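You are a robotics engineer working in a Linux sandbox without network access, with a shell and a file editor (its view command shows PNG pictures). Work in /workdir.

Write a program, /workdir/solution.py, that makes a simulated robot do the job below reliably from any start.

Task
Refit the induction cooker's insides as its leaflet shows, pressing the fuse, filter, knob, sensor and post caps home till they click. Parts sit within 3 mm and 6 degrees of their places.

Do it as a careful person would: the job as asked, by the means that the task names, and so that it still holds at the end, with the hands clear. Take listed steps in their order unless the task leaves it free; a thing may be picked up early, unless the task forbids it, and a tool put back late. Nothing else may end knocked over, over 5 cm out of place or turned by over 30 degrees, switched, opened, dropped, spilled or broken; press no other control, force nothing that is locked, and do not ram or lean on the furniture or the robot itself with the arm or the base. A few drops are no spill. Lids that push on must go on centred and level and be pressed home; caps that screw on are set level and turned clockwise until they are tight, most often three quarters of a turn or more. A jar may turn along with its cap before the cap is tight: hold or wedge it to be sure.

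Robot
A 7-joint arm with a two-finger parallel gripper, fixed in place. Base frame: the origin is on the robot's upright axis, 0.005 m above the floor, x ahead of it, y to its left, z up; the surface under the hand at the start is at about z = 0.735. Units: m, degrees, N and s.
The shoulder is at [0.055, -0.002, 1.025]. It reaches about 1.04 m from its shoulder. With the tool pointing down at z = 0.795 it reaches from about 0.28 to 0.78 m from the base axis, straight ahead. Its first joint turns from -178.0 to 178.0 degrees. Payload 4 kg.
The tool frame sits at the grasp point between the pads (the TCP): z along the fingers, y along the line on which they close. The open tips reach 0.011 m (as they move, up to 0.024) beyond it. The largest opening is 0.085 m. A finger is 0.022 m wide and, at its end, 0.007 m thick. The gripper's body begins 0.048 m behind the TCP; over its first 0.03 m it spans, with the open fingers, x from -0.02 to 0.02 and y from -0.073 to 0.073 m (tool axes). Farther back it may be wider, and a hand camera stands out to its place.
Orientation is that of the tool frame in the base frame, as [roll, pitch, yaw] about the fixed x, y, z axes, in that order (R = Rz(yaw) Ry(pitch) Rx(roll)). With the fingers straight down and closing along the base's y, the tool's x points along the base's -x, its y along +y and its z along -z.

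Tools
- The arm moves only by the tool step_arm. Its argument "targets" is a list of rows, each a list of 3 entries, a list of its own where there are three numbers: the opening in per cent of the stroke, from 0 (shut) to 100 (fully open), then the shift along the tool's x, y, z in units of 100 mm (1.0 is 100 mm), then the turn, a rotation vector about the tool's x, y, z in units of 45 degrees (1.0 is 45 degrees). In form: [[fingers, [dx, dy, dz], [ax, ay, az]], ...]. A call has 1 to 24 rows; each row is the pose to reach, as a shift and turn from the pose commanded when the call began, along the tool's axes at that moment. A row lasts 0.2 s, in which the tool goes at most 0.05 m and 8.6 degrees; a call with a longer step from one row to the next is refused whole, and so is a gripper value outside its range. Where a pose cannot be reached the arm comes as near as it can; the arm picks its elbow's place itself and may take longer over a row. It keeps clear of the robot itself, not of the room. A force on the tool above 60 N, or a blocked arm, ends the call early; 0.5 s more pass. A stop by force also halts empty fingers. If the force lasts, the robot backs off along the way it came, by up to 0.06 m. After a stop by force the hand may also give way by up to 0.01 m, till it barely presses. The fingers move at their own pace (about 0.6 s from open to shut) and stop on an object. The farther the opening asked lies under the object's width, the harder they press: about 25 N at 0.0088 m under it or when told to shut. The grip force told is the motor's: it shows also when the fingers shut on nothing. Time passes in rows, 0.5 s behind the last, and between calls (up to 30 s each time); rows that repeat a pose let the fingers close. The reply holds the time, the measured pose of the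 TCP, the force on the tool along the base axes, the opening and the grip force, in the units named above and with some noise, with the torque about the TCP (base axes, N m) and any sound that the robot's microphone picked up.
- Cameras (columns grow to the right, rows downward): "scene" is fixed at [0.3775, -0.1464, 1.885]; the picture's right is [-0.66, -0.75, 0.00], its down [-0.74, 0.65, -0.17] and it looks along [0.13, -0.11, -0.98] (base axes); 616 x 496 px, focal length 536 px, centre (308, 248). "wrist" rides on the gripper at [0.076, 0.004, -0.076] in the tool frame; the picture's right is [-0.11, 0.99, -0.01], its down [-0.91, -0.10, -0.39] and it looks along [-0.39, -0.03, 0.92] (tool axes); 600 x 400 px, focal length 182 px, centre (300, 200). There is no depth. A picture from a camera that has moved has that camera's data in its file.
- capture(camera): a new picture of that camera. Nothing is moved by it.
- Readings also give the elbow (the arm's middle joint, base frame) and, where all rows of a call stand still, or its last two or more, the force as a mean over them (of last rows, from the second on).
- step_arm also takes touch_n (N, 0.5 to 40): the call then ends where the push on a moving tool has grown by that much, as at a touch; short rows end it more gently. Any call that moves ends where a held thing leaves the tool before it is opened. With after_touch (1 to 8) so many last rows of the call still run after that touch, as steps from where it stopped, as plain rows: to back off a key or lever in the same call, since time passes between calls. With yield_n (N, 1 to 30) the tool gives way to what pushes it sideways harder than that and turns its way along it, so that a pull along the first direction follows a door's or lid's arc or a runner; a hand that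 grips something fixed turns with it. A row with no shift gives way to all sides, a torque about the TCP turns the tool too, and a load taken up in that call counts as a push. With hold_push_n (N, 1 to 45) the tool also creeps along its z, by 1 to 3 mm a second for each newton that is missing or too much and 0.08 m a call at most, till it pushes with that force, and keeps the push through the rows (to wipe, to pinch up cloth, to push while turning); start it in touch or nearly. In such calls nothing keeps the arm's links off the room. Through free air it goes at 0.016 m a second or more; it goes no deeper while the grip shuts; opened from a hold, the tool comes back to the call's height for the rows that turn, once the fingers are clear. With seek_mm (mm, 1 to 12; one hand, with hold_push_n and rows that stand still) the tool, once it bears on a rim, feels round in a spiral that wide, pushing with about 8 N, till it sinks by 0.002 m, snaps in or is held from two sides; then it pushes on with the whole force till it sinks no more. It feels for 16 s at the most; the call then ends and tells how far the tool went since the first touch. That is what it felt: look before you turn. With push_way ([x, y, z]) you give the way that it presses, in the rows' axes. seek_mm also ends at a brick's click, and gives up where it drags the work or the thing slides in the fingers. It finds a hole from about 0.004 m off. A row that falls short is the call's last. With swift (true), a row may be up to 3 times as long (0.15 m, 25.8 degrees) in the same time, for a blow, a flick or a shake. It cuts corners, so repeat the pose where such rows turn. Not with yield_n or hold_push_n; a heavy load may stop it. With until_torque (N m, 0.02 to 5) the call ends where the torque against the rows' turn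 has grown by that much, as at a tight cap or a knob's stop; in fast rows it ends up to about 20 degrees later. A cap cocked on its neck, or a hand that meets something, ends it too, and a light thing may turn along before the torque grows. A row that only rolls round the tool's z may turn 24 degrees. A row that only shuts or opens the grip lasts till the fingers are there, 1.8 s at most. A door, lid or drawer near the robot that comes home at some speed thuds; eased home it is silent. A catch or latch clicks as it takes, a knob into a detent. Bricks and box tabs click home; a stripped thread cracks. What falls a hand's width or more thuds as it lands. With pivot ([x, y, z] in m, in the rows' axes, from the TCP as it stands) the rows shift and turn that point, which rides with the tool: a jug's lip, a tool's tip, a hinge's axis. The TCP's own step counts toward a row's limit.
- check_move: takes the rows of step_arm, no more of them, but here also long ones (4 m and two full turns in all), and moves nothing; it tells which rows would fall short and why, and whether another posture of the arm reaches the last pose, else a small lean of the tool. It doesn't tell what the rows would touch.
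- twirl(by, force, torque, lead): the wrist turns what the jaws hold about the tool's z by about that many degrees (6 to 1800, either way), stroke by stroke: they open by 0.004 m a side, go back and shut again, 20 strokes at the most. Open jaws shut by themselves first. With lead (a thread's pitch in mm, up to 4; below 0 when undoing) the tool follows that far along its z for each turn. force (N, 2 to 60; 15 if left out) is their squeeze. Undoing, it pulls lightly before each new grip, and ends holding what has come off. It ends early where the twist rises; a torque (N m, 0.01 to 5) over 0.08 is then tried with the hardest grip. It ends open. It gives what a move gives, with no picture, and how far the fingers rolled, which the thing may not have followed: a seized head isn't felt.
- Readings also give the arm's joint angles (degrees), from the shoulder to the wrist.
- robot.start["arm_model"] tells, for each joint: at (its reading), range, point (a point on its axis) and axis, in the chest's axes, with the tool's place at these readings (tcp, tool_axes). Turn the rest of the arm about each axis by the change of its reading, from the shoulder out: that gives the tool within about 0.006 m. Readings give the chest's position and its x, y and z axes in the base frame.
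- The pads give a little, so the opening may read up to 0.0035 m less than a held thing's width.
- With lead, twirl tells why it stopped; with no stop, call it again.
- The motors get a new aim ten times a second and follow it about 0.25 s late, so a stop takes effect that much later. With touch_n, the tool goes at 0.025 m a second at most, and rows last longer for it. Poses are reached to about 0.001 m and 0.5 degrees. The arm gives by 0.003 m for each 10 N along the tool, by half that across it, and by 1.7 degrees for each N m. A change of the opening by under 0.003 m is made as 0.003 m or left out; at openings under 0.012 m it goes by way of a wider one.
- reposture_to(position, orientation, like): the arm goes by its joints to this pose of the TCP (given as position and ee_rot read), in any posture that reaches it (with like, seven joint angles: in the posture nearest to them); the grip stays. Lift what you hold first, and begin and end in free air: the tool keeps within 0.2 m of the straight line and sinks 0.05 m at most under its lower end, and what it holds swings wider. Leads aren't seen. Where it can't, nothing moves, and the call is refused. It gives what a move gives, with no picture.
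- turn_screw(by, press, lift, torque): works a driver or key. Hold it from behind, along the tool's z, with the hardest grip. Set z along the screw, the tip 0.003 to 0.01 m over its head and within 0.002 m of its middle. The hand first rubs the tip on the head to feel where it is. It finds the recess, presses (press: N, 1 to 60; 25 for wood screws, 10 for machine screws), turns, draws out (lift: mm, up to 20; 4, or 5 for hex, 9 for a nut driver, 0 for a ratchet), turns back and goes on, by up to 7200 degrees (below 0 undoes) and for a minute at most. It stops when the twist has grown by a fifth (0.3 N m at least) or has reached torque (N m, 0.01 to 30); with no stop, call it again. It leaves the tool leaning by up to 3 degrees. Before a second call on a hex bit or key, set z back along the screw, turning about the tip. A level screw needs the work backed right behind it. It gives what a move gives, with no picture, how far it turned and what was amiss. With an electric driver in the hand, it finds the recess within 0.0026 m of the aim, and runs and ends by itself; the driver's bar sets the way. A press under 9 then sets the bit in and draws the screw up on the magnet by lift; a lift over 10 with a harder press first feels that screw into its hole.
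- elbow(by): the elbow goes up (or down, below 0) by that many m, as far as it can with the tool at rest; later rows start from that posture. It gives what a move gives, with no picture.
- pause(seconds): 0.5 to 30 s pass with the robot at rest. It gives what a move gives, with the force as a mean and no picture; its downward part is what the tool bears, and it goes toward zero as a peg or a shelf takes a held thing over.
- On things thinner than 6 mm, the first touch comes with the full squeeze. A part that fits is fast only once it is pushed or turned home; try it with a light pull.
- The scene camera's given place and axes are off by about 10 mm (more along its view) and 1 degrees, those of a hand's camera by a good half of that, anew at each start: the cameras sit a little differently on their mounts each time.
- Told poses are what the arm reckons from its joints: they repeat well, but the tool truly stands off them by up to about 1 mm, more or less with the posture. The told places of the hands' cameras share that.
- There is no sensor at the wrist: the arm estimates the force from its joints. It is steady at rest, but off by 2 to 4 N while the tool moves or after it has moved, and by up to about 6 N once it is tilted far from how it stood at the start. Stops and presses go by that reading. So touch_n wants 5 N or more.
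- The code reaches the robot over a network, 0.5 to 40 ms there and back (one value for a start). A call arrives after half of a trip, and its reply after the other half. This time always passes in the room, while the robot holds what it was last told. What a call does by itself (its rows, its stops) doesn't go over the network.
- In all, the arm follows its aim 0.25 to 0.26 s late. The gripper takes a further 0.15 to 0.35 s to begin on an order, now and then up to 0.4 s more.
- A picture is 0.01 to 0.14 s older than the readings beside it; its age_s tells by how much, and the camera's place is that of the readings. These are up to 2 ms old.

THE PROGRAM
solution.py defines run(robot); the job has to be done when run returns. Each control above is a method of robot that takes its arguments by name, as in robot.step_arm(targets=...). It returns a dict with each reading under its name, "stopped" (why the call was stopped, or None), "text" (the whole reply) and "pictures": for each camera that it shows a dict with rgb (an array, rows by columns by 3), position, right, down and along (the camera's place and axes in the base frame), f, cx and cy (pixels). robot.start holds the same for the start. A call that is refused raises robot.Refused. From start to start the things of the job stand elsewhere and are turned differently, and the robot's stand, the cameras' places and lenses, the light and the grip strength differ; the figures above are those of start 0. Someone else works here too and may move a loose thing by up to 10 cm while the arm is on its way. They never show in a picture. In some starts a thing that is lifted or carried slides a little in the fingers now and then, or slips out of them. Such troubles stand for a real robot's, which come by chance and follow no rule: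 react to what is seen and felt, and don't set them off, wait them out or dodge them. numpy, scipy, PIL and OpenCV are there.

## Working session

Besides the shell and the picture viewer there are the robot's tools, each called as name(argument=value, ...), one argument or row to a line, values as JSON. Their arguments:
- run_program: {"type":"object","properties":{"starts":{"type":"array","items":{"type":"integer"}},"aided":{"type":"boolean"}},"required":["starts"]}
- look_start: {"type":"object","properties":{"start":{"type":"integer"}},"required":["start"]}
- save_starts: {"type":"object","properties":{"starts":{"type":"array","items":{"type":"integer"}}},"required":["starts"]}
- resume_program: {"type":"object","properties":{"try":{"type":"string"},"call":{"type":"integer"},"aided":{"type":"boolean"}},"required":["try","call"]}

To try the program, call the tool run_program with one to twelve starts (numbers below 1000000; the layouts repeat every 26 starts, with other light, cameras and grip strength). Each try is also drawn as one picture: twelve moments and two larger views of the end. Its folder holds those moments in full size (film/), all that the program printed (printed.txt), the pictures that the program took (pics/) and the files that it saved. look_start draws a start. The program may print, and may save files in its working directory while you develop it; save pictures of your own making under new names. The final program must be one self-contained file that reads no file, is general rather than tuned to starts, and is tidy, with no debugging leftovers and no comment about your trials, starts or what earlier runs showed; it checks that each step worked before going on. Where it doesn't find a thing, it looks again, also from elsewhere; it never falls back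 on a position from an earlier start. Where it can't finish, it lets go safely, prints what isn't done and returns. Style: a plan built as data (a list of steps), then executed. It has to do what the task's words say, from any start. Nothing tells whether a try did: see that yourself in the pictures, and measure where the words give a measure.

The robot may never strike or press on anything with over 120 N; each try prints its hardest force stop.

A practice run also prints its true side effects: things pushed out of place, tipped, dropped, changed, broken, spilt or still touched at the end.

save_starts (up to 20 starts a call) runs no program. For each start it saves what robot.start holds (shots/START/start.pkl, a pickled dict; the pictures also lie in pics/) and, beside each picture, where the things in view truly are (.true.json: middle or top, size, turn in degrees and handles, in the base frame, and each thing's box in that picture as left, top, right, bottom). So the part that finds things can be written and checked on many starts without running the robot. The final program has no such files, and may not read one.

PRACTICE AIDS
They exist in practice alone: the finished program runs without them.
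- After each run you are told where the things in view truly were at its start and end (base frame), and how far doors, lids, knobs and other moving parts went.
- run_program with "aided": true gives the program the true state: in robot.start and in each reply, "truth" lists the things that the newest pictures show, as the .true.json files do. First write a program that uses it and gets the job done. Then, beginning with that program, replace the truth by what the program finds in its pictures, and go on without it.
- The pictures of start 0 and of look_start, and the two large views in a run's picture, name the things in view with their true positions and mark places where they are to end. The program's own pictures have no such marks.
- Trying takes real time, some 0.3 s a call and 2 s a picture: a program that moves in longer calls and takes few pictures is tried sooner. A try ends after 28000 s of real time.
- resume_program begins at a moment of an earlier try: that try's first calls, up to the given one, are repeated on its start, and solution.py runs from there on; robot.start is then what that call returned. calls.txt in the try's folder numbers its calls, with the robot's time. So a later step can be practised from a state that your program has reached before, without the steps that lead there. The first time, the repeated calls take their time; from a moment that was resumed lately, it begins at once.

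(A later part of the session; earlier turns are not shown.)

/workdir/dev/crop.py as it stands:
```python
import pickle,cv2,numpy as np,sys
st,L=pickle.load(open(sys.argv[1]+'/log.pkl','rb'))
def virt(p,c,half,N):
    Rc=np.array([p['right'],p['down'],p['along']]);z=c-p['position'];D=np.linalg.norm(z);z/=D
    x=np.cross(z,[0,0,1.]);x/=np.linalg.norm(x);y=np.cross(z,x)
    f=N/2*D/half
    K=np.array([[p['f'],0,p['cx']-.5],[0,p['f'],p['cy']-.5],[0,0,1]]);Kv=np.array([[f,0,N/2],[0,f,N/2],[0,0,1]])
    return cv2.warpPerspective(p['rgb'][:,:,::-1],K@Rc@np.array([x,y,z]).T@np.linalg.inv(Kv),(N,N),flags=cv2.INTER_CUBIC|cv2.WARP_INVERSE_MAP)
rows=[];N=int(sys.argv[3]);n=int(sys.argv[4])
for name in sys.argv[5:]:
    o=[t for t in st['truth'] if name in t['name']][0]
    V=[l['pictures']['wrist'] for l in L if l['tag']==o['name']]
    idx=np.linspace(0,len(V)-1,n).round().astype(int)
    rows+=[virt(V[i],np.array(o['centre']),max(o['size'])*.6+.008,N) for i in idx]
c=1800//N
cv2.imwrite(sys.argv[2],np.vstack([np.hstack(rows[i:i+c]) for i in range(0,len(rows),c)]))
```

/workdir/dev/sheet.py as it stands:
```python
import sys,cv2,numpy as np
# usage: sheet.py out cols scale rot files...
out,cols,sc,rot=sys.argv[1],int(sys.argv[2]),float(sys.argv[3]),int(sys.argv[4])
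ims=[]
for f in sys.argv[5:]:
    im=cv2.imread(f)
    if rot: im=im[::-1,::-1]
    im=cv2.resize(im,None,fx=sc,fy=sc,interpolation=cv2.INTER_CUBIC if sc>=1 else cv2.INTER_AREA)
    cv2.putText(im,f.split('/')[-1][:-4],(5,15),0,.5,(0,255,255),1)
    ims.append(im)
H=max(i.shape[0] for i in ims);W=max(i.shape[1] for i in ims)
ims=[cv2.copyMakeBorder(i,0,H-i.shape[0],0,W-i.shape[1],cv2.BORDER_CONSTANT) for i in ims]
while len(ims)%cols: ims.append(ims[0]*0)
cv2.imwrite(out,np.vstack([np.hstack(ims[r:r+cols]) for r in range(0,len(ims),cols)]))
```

View /workdir/v/a.png

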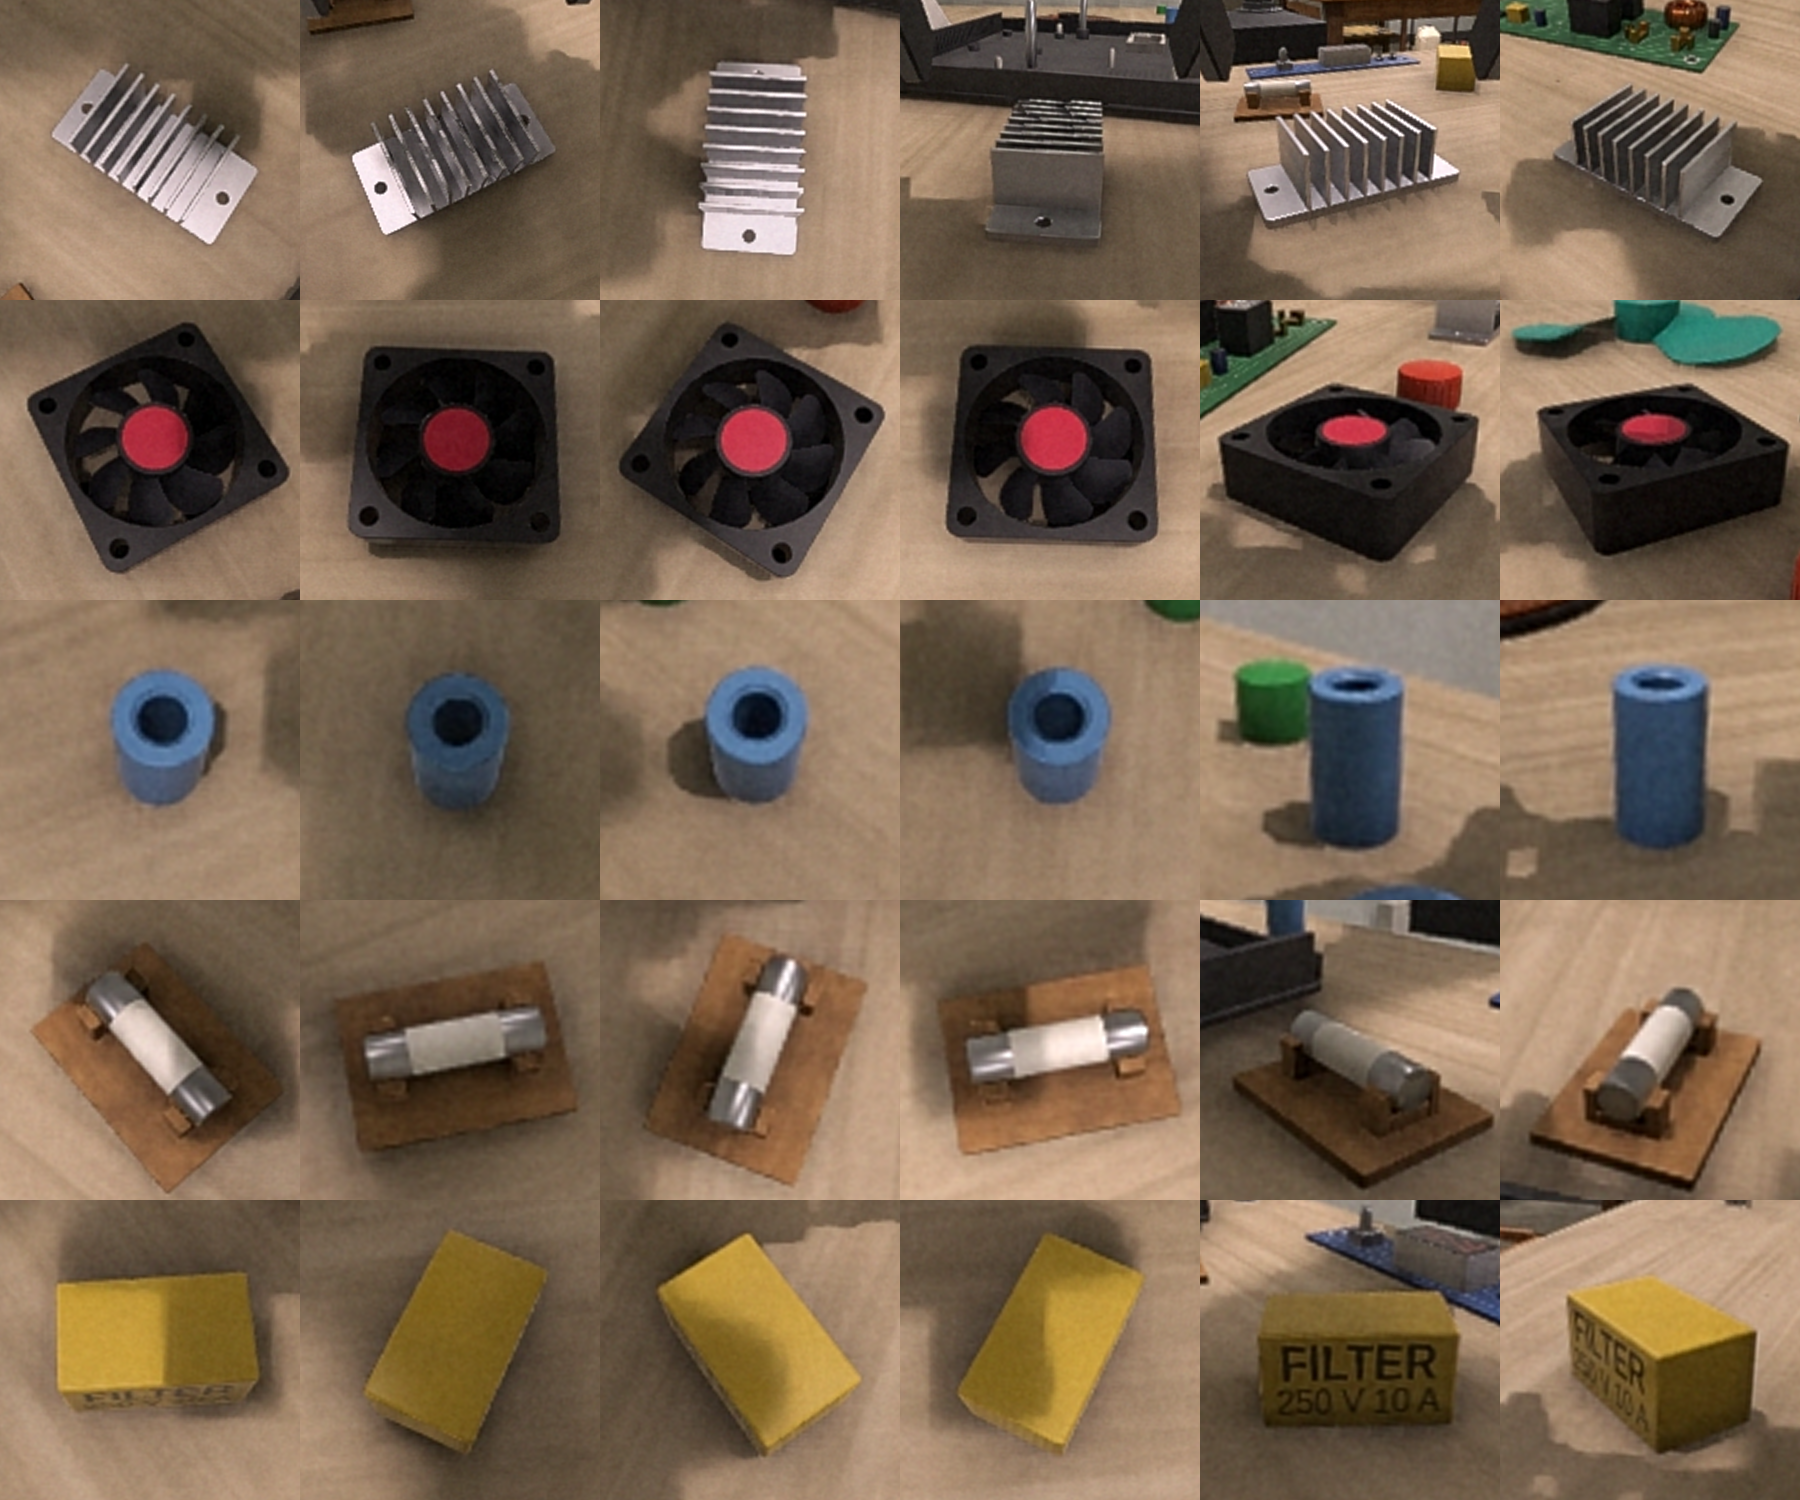

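View /workdir/v/b.png

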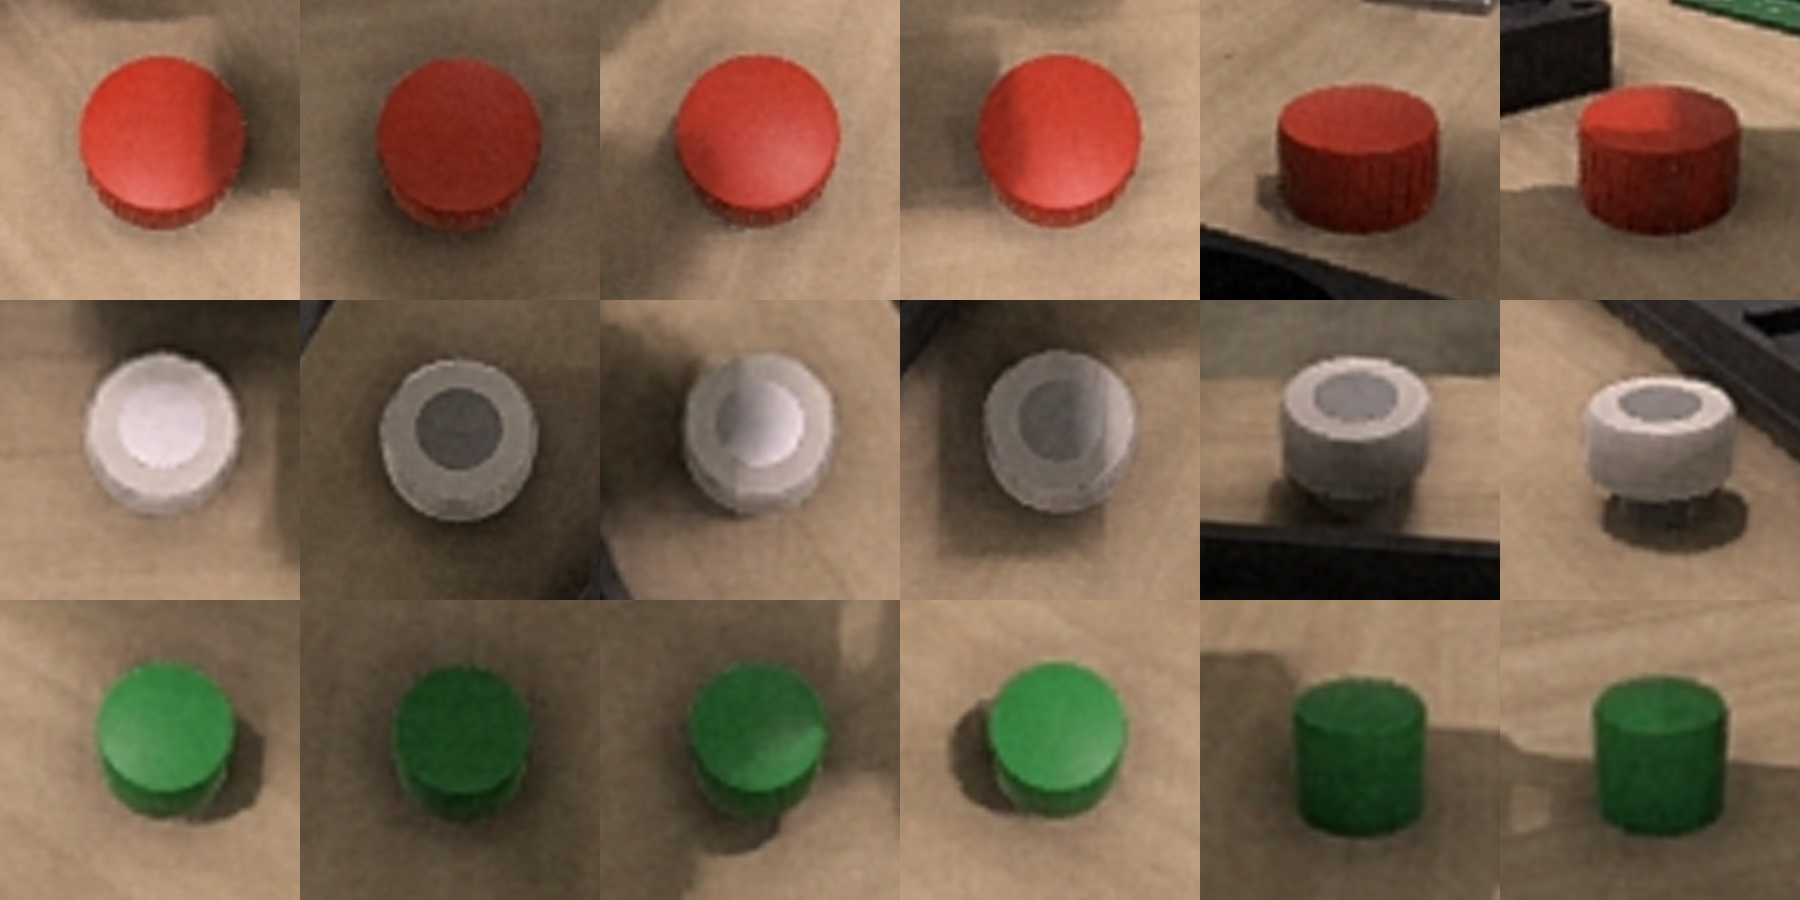

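View /workdir/v/c.png

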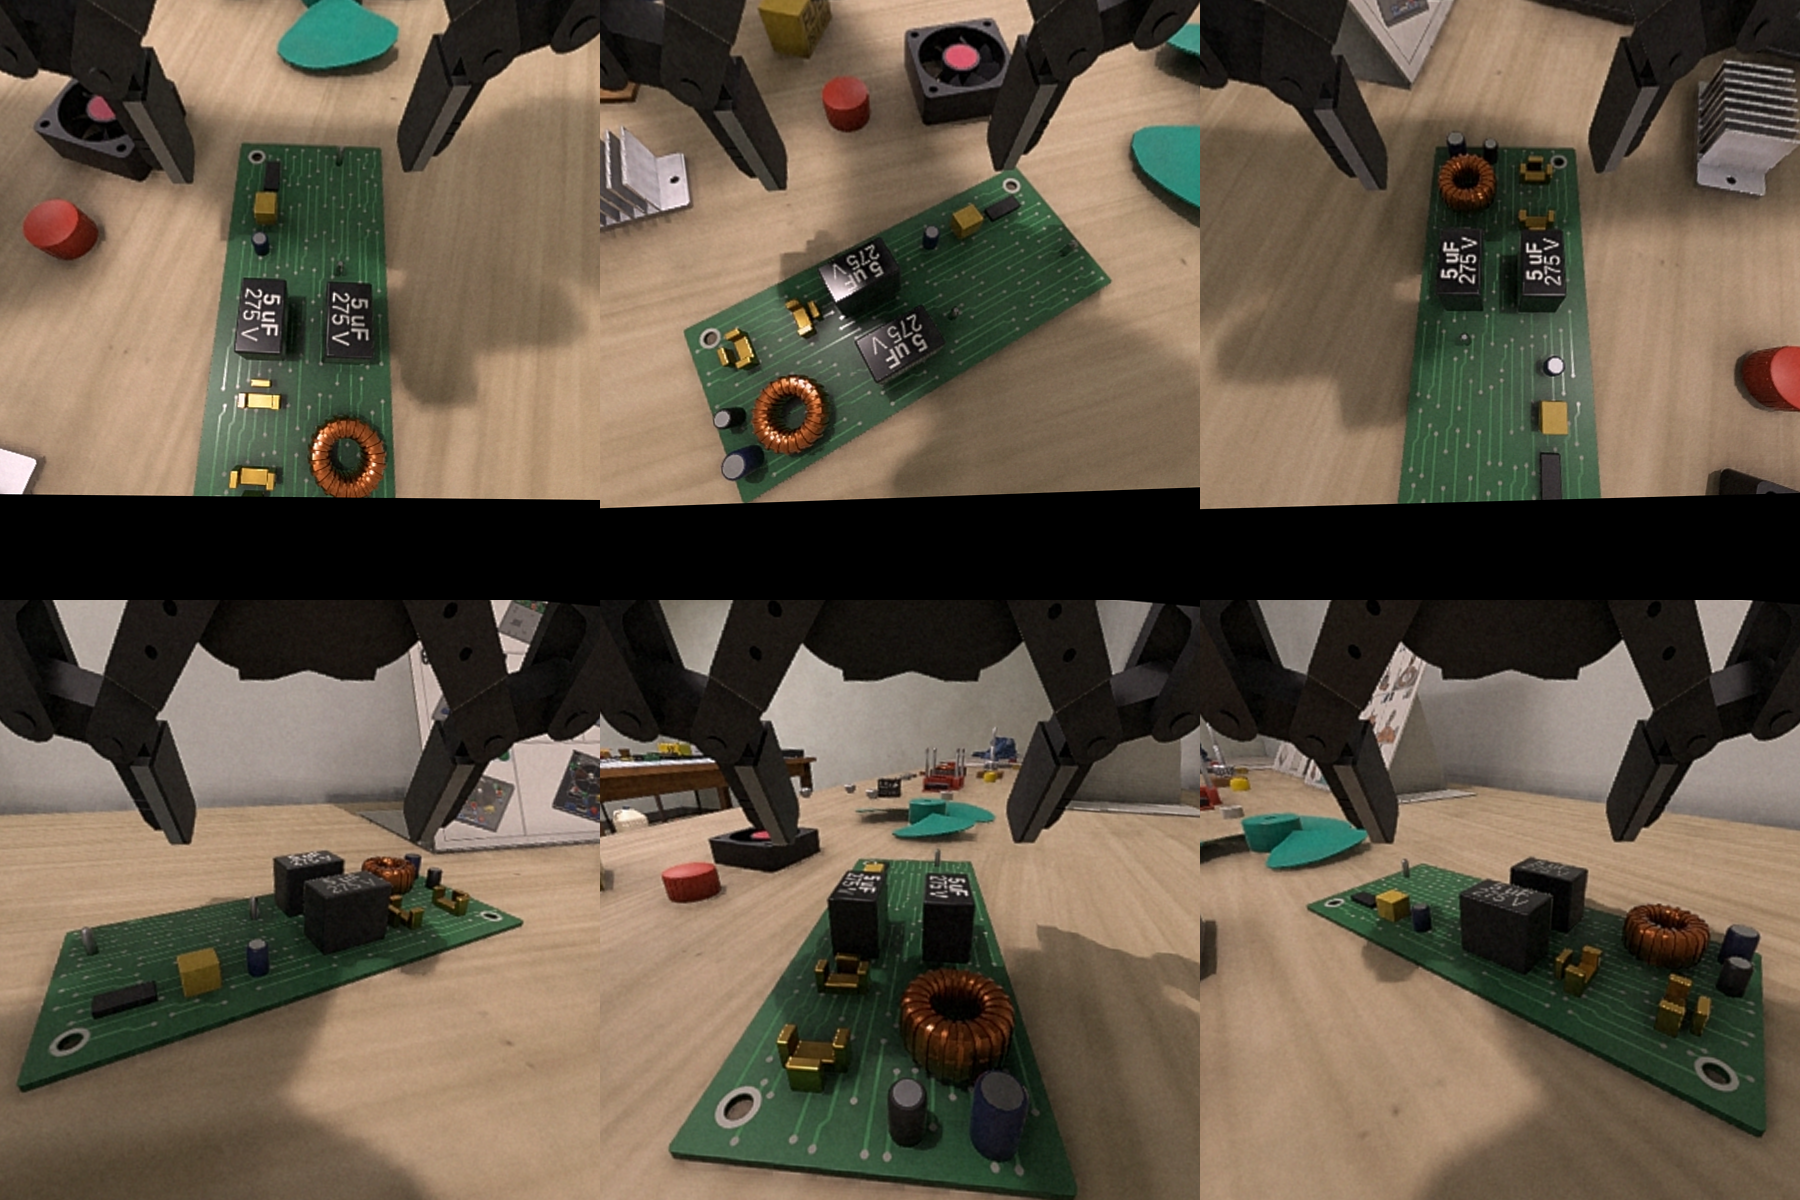

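```bash
cd /workdir; python3 dev/crop.py runs/005_start18 v/a.png 600 3 display coil; P=runs/005_start18/pics; python3 dev/sheet.py v/b.png 2 1.5 1 $(ls $P/*wrist.png | sed -n '2p;5p;9p;12p')
```

```text
(no output)
```

View /workdir/v/a.png

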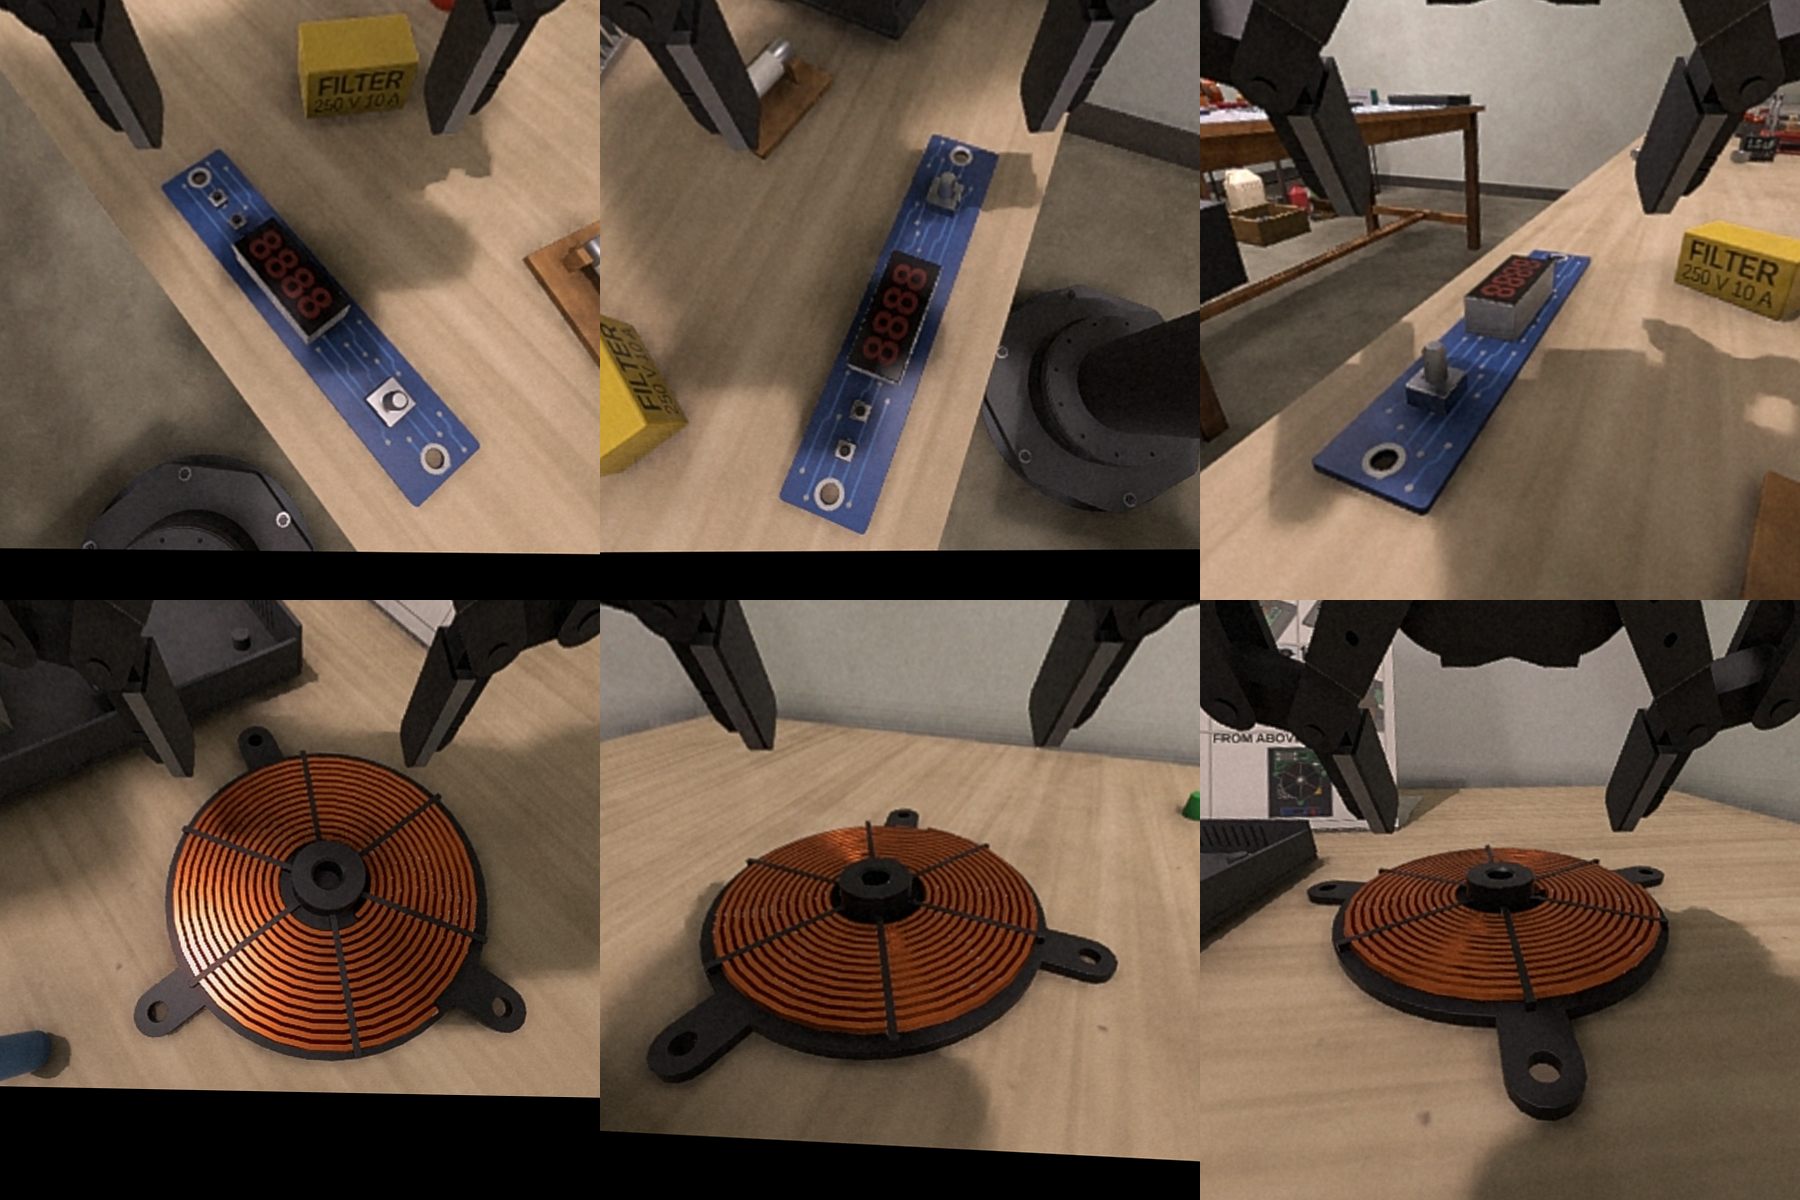

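View /workdir/v/b.png

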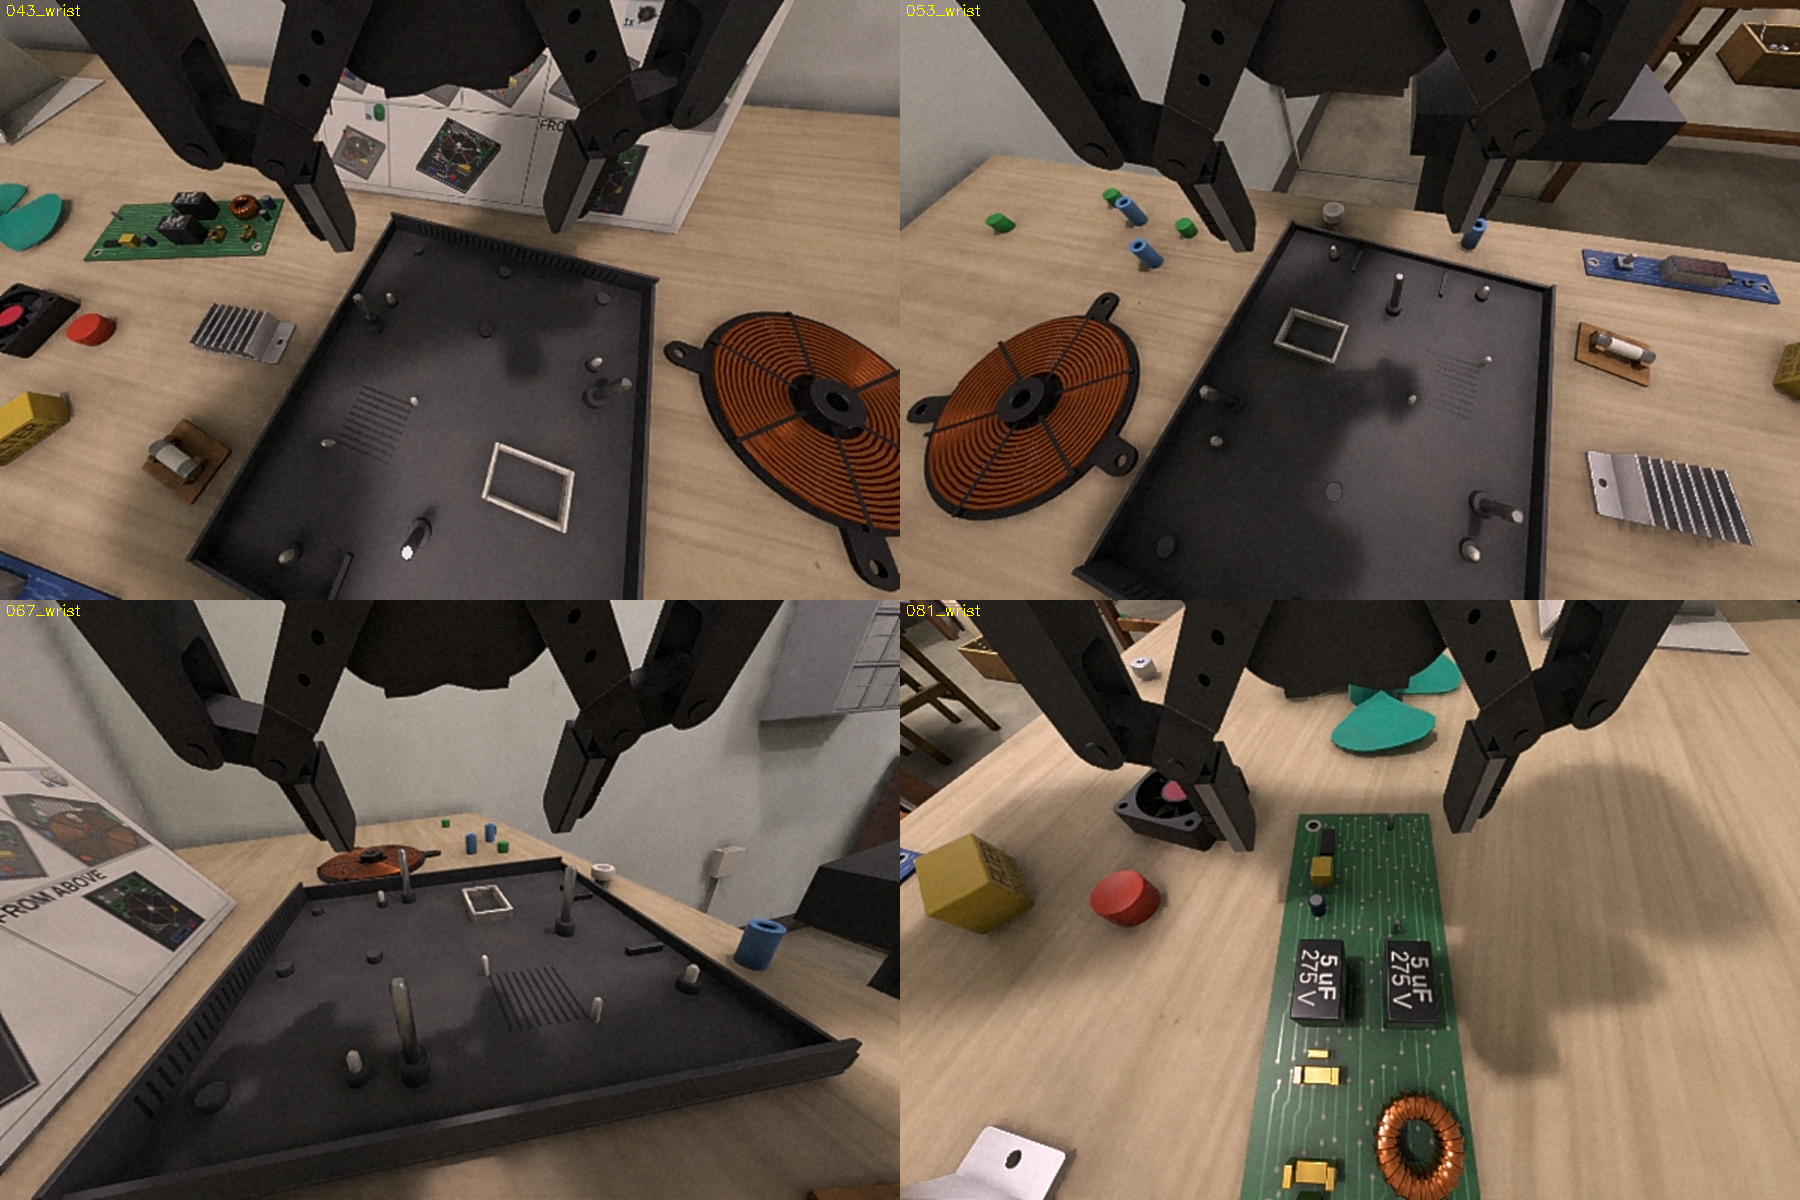

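```bash
cd /workdir; cat > dev/ba.py <<'E'
import pickle,cv2,numpy as np,sys
from scipy.spatial.transform import Rotation as Ro
import scipy.sparse as sp, scipy.sparse.linalg as sl
np.set_printoptions(precision=3,suppress=True,linewidth=200)
st,L=pickle.load(open(sys.argv[1]+'/log.pkl','rb'))
V=[l['pictures']['wrist'] for l in L if 'wrist' in l['pictures']];n=len(V)
C=np.array([v['position'] for v in V])*1000;R=Ro.from_matrix(np.array([np.array([v['right'],v['down'],v['along']]).T for v in V])).as_matrix();f=V[0]['f']
S=cv2.SIFT_create(1500,contrastThreshold=.02,enable_precise_upscale=True);K=[];D=[]
med=np.percentile([v['rgb'].max(2) for v in V],85,axis=0);mask=cv2.erode((med>70).astype(np.uint8),np.ones((9,9)))
for v in V:
    k,d=S.detectAndCompute(cv2.cvtColor(v['rgb'],cv2.COLOR_RGB2GRAY),mask);g=[i for i,a in enumerate(k) if a.size<7]
    K.append(np.array([a.pt for a in k])[g]);d=d[g];D.append(np.sqrt(d/d.sum(1,keepdims=True)))
ray=[(np.c_[(k-[299.5,199.5])/f,np.ones(len(k))]@r.T) for k,r in zip(K,R)];ray=[r/np.linalg.norm(r,axis=1,keepdims=True) for r in ray]
obs=[];X=[]
for i in range(n):
  for j in range(i):
    b=C[j]-C[i]
    if not 15<np.linalg.norm(b)<160: continue
    N=np.cross(ray[i],b);N/=np.linalg.norm(N,axis=1,keepdims=True)
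    s=D[i]@D[j].T*(abs(N@ray[j].T)<.08);m=s.argmax(1);ss=np.sort(s,1)
    for a in np.where((ss[:,-1]>.92)&((1-ss[:,-1])<.5*(1-ss[:,-2]))&(s.argmax(0)[m]==np.arange(len(m))))[0]:
        u,w=ray[i][a],ray[j][m[a]];t=np.linalg.lstsq(np.c_[u,-w],b,rcond=None)[0];x=(C[i]+u*t[0]+C[j]+w*t[1])/2
        if t.min()>40 and t.max()<900 and x[2]>715: obs+=[(len(X),i,*K[i][a]),(len(X),j,*K[j][m[a]])];X.append(x)
obs=np.array(obs);X=np.array(X);pi=obs[:,0].astype(int);ci=obs[:,1].astype(int);uv=obs[:,2:];print(len(X))
def cams(g,e): return C+R@g[:3]+e[:,:3],Ro.from_rotvec(e[:,3:],degrees=True).as_matrix()@R@Ro.from_rotvec(g[3:6],degrees=True).as_matrix()
def res(g,e,X):
    c,r=cams(g,e);q=np.einsum('ni,nij->nj',X[pi]-c[ci],r[ci]);x=q[:,:2]/q[:,2:]
    return (x*(1+g[9]/100*(x**2).sum(1,keepdims=True))*(f+g[6])+[299.5,199.5]+g[7:9]-uv).ravel()
g=np.zeros(10);e=np.zeros((n,6));rows=np.arange(2*len(uv))
for sig in (.001,.5):
  for it in range(14):
    r=res(g,e,X);d=np.linalg.norm(r.reshape(-1,2),axis=1);sc=max(.3,np.median(d)*2);w=np.repeat(1/(1+(d/sc)**2),2)/.2;h=1e-4
    Jg=np.array([(res(g+h*k,e,X)-r)/h for k in np.eye(10)]).T
    Je=sum(sp.csr_matrix(((res(g,e+h*np.eye(6)[k],X)-r)/h,(rows,np.repeat(ci,2)*6+k)),shape=(len(r),6*n)) for k in range(6))
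    Jx=sum(sp.csr_matrix(((res(g,e,X+h*np.eye(3)[k])-r)/h,(rows,np.repeat(pi,2)*3+k)),shape=(len(r),X.size)) for k in range(3))
    Jc=sp.diags(w)@sp.hstack([Jg,Je]).tocsr();Jx=sp.diags(w)@Jx
    P=np.r_[np.full(10,.01),np.tile([1,1,1,8,8,8],n)/sig]**2
    Hx=(Jx.T@Jx+sp.eye(X.size)*1e-3).tobsr((3,3));Hx.data=np.linalg.inv(Hx.data);B=Jc.T@Jx;bx=-Jx.T@(w*r);bc=-Jc.T@(w*r)-P*np.r_[g,e.ravel()]
    H=(Jc.T@Jc-B@Hx@B.T).toarray()+np.diag(P);dc=np.linalg.solve(H,bc-B@(Hx@bx))
    g+=dc[:10];e+=dc[10:].reshape(-1,6);X+=(Hx@(bx-B.T@dc)).reshape(-1,3)
  print(sig,np.median(d),g,np.sqrt(np.diag(np.linalg.inv(H)))[:10],e.std(0))
tags=np.array([l['tag'] for l in L if 'wrist' in l['pictures']])
for t in dict.fromkeys(tags): print(t,e[tags==t].mean(0),e[tags==t].std(0))
h,b=np.histogram(X[:,2],np.arange(725,765,.5));print([(float(x),int(y)) for x,y in zip(b,h) if y>h.max()/5])
pickle.dump((cams(g,e),g),open(sys.argv[1]+'/ba.pkl','wb'))
E
time python3 dev/ba.py runs/005_start18
```

```text
4757
0.001 0.07651053429275534 [ 1.811  0.135 -6.521 -0.079 -0.274  0.267 -2.653 -0.503 -0.621  0.03 ] [0.027 0.046 0.102 0.022 0.007 0.005 0.1   0.045 0.079 0.014] [0. 0. 0. 0. 0. 0.]
0.5 0.054848997427215294 [ 1.892 -0.183 -7.961 -0.185 -0.22   0.22  -1.719 -0.304 -0.707  0.014] [0.069 0.138 0.179 0.032 0.016 0.016 0.13  0.063 0.119 0.021] [0.207 0.188 0.206 0.027 0.024 0.027]
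cooker chassis [-0.011  0.01  -0.048 -0.009 -0.003  0.006] [0.146 0.161 0.137 0.017 0.02  0.02 ]
power board [-0.093  0.074 -0.054 -0.004 -0.011 -0.002] [0.161 0.136 0.273 0.028 0.027 0.048]
heat sink [ 0.075  0.024 -0.134  0.    -0.008  0.003] [0.138 0.218 0.107 0.022 0.028 0.031]
cooling fan [-0.024 -0.006  0.033 -0.001  0.008 -0.003] [0.154 0.154 0.192 0.044 0.033 0.03 ]
display board [ 0.006 -0.009  0.227  0.01   0.006  0.005] [0.201 0.207 0.197 0.025 0.029 0.02 ]
induction coil [ 0.052 -0.001 -0.12  -0.001 -0.001  0.004] [0.325 0.214 0.164 0.022 0.014 0.009]
blue sleeve [-0.022  0.02   0.027  0.004  0.    -0.006] [0.301 0.143 0.216 0.019 0.013 0.02 ]
ceramic fuse [ 0.087 -0.042 -0.004  0.006 -0.015 -0.003] [0.204 0.161 0.198 0.026 0.023 0.029]
mains filter [-0.054 -0.018 -0.075 -0.004 -0.005 -0.004] [0.139 0.255 0.196 0.034 0.017 0.028]
red dial knob [-0.003 -0.006  0.075 -0.005  0.018 -0.009] [0.246 0.168 0.115 0.029 0.021 0.028]
heat sensor [-0.03  -0.021  0.108 -0.003 -0.002 -0.001] [0.175 0.218 0.166 0.016 0.013 0.015]
green post cap [-0.008 -0.027 -0.075 -0.008  0.012 -0.003] [0.089 0.082 0.145 0.013 0.015 0.016]
[(731.5, 34), (732.0, 38), (732.5, 41), (733.0, 64), (733.5, 69), (734.0, 78), (734.5, 69), (735.0, 96), (735.5, 123), (736.0, 112), (736.5, 115), (737.0, 91), (737.5, 87), (738.0, 57), (738.5, 52), (739.0, 49), (739.5, 46), (740.0, 45), (740.5, 40), (741.0, 35), (741.5, 46), (742.0, 38), (742.5, 42), (743.0, 40), (743.5, 35), (744.0, 32), (744.5, 50), (745.0, 47), (745.5, 40), (746.0, 29), (746.5, 50), (747.0, 37), (747.5, 45), (748.0, 48), (748.5, 60), (749.0, 51), (749.5, 53), (750.0, 63), (750.5, 63), (751.0, 74), (751.5, 74), (752.0, 62), (752.5, 47), (753.0, 53), (753.5, 46), (754.0, 27), (754.5, 41), (755.0, 37), (756.0, 32), (756.5, 27), (757.0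, 28), (757.5, 33), (760.0, 30), (761.5, 40), (762.0, 63), (762.5, 69)]
real	0m8.051s
user	0m11.401s
sys	0m0.308s
```

```bash
cd /workdir; cat > dev/ortho.py <<'E'
import pickle,cv2,numpy as np,sys
from scipy.spatial.transform import Rotation as Ro
d='runs/005_start18'
st,L=pickle.load(open(d+'/log.pkl','rb'));(C,R),g=pickle.load(open(d+'/ba.pkl','rb'));S=1.052;Z=734
def ortho(name,z,hx,hy,k,sel=None,gam=1,cx=0,cy=0):
    o=[t for t in st['truth'] if name in t['name']][0]
    I=[i for i,l in enumerate(L) if l['tag']==o['name'] and R[i][2,2]<-.8]
    if sel is not None: I=[I[s] for s in sel]
    x,y=np.meshgrid(cx+np.arange(-hx*k,hx*k+1)/k,cy-np.arange(-hy*k,hy*k+1)/k)
    P=np.stack([x,y,x*0+z],-1)*S@Ro.from_euler('z',o['yaw'],degrees=True).as_matrix().T+[o['centre'][0]*1000,o['centre'][1]*1000,Z]
    out=[]
    for i in I:
        v=L[i]['pictures']['wrist'];q=(P-C[i])@R[i];uv=(q[...,:2]/q[...,2:]*(v['f']+g[6])+[299.5,199.5]+g[7:9]).astype(np.float32)
        out.append(cv2.remap(v['rgb'][:,:,::-1].astype(np.float32),uv,None,cv2.INTER_CUBIC,borderValue=(np.nan,)*3))
    im=np.clip(255*(np.nan_to_num(np.nanmean(out,0)).clip(0)/255)**gam,0,255).astype(np.uint8)
    for a in range(-200,200,10):
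        u=int((a-cx+hx)*k);v=int((hy+cy-a)*k)
        cv2.putText(im,str(a),(u-8,10),0,.33,(0,255,255));cv2.putText(im,str(a),(0,v+3),0,.33,(0,255,255))
        for b in range(-200,200,10): cv2.circle(im,(u,int((hy+cy-b)*k)),1,(255,255,0),-1)
    return im
def save(f,rows):
    rs=[]
    for r in rows:
        H=max(i.shape[0] for i in r);rs.append(np.hstack([cv2.copyMakeBorder(i,0,H-i.shape[0],0,2,0) for i in r]))
    W=max(i.shape[1] for i in rs);cv2.imwrite(f,np.vstack([cv2.copyMakeBorder(i,0,2,0,W-i.shape[1],0) for i in rs]))
if __name__=='__main__':
    save('v/a.png',[[ortho('chassis',3,140,150,3,gam=.6),ortho('chassis',16,140,150,3,gam=.6)]])
    save('v/b.png',[[ortho('power',1.6,100,50,4),ortho('power',27.6,100,50,4)],[ortho('display',2,100,25,4),ortho('display',18,100,25,4)],[ortho('coil',4,100,100,4,gam=.7),ortho('sink',3,50,30,4),ortho('sink',25,50,30,4)]])
    save('v/c.png',[[ortho('fan',18,35,35,6,gam=.6),ortho('fuse',13,30,30,7),ortho('sensor',18,15,15,10),ortho('sleeve',28,15,15,10)]])
E
python3 dev/ortho.py 2>/dev/null
```

```text
(no output)
```

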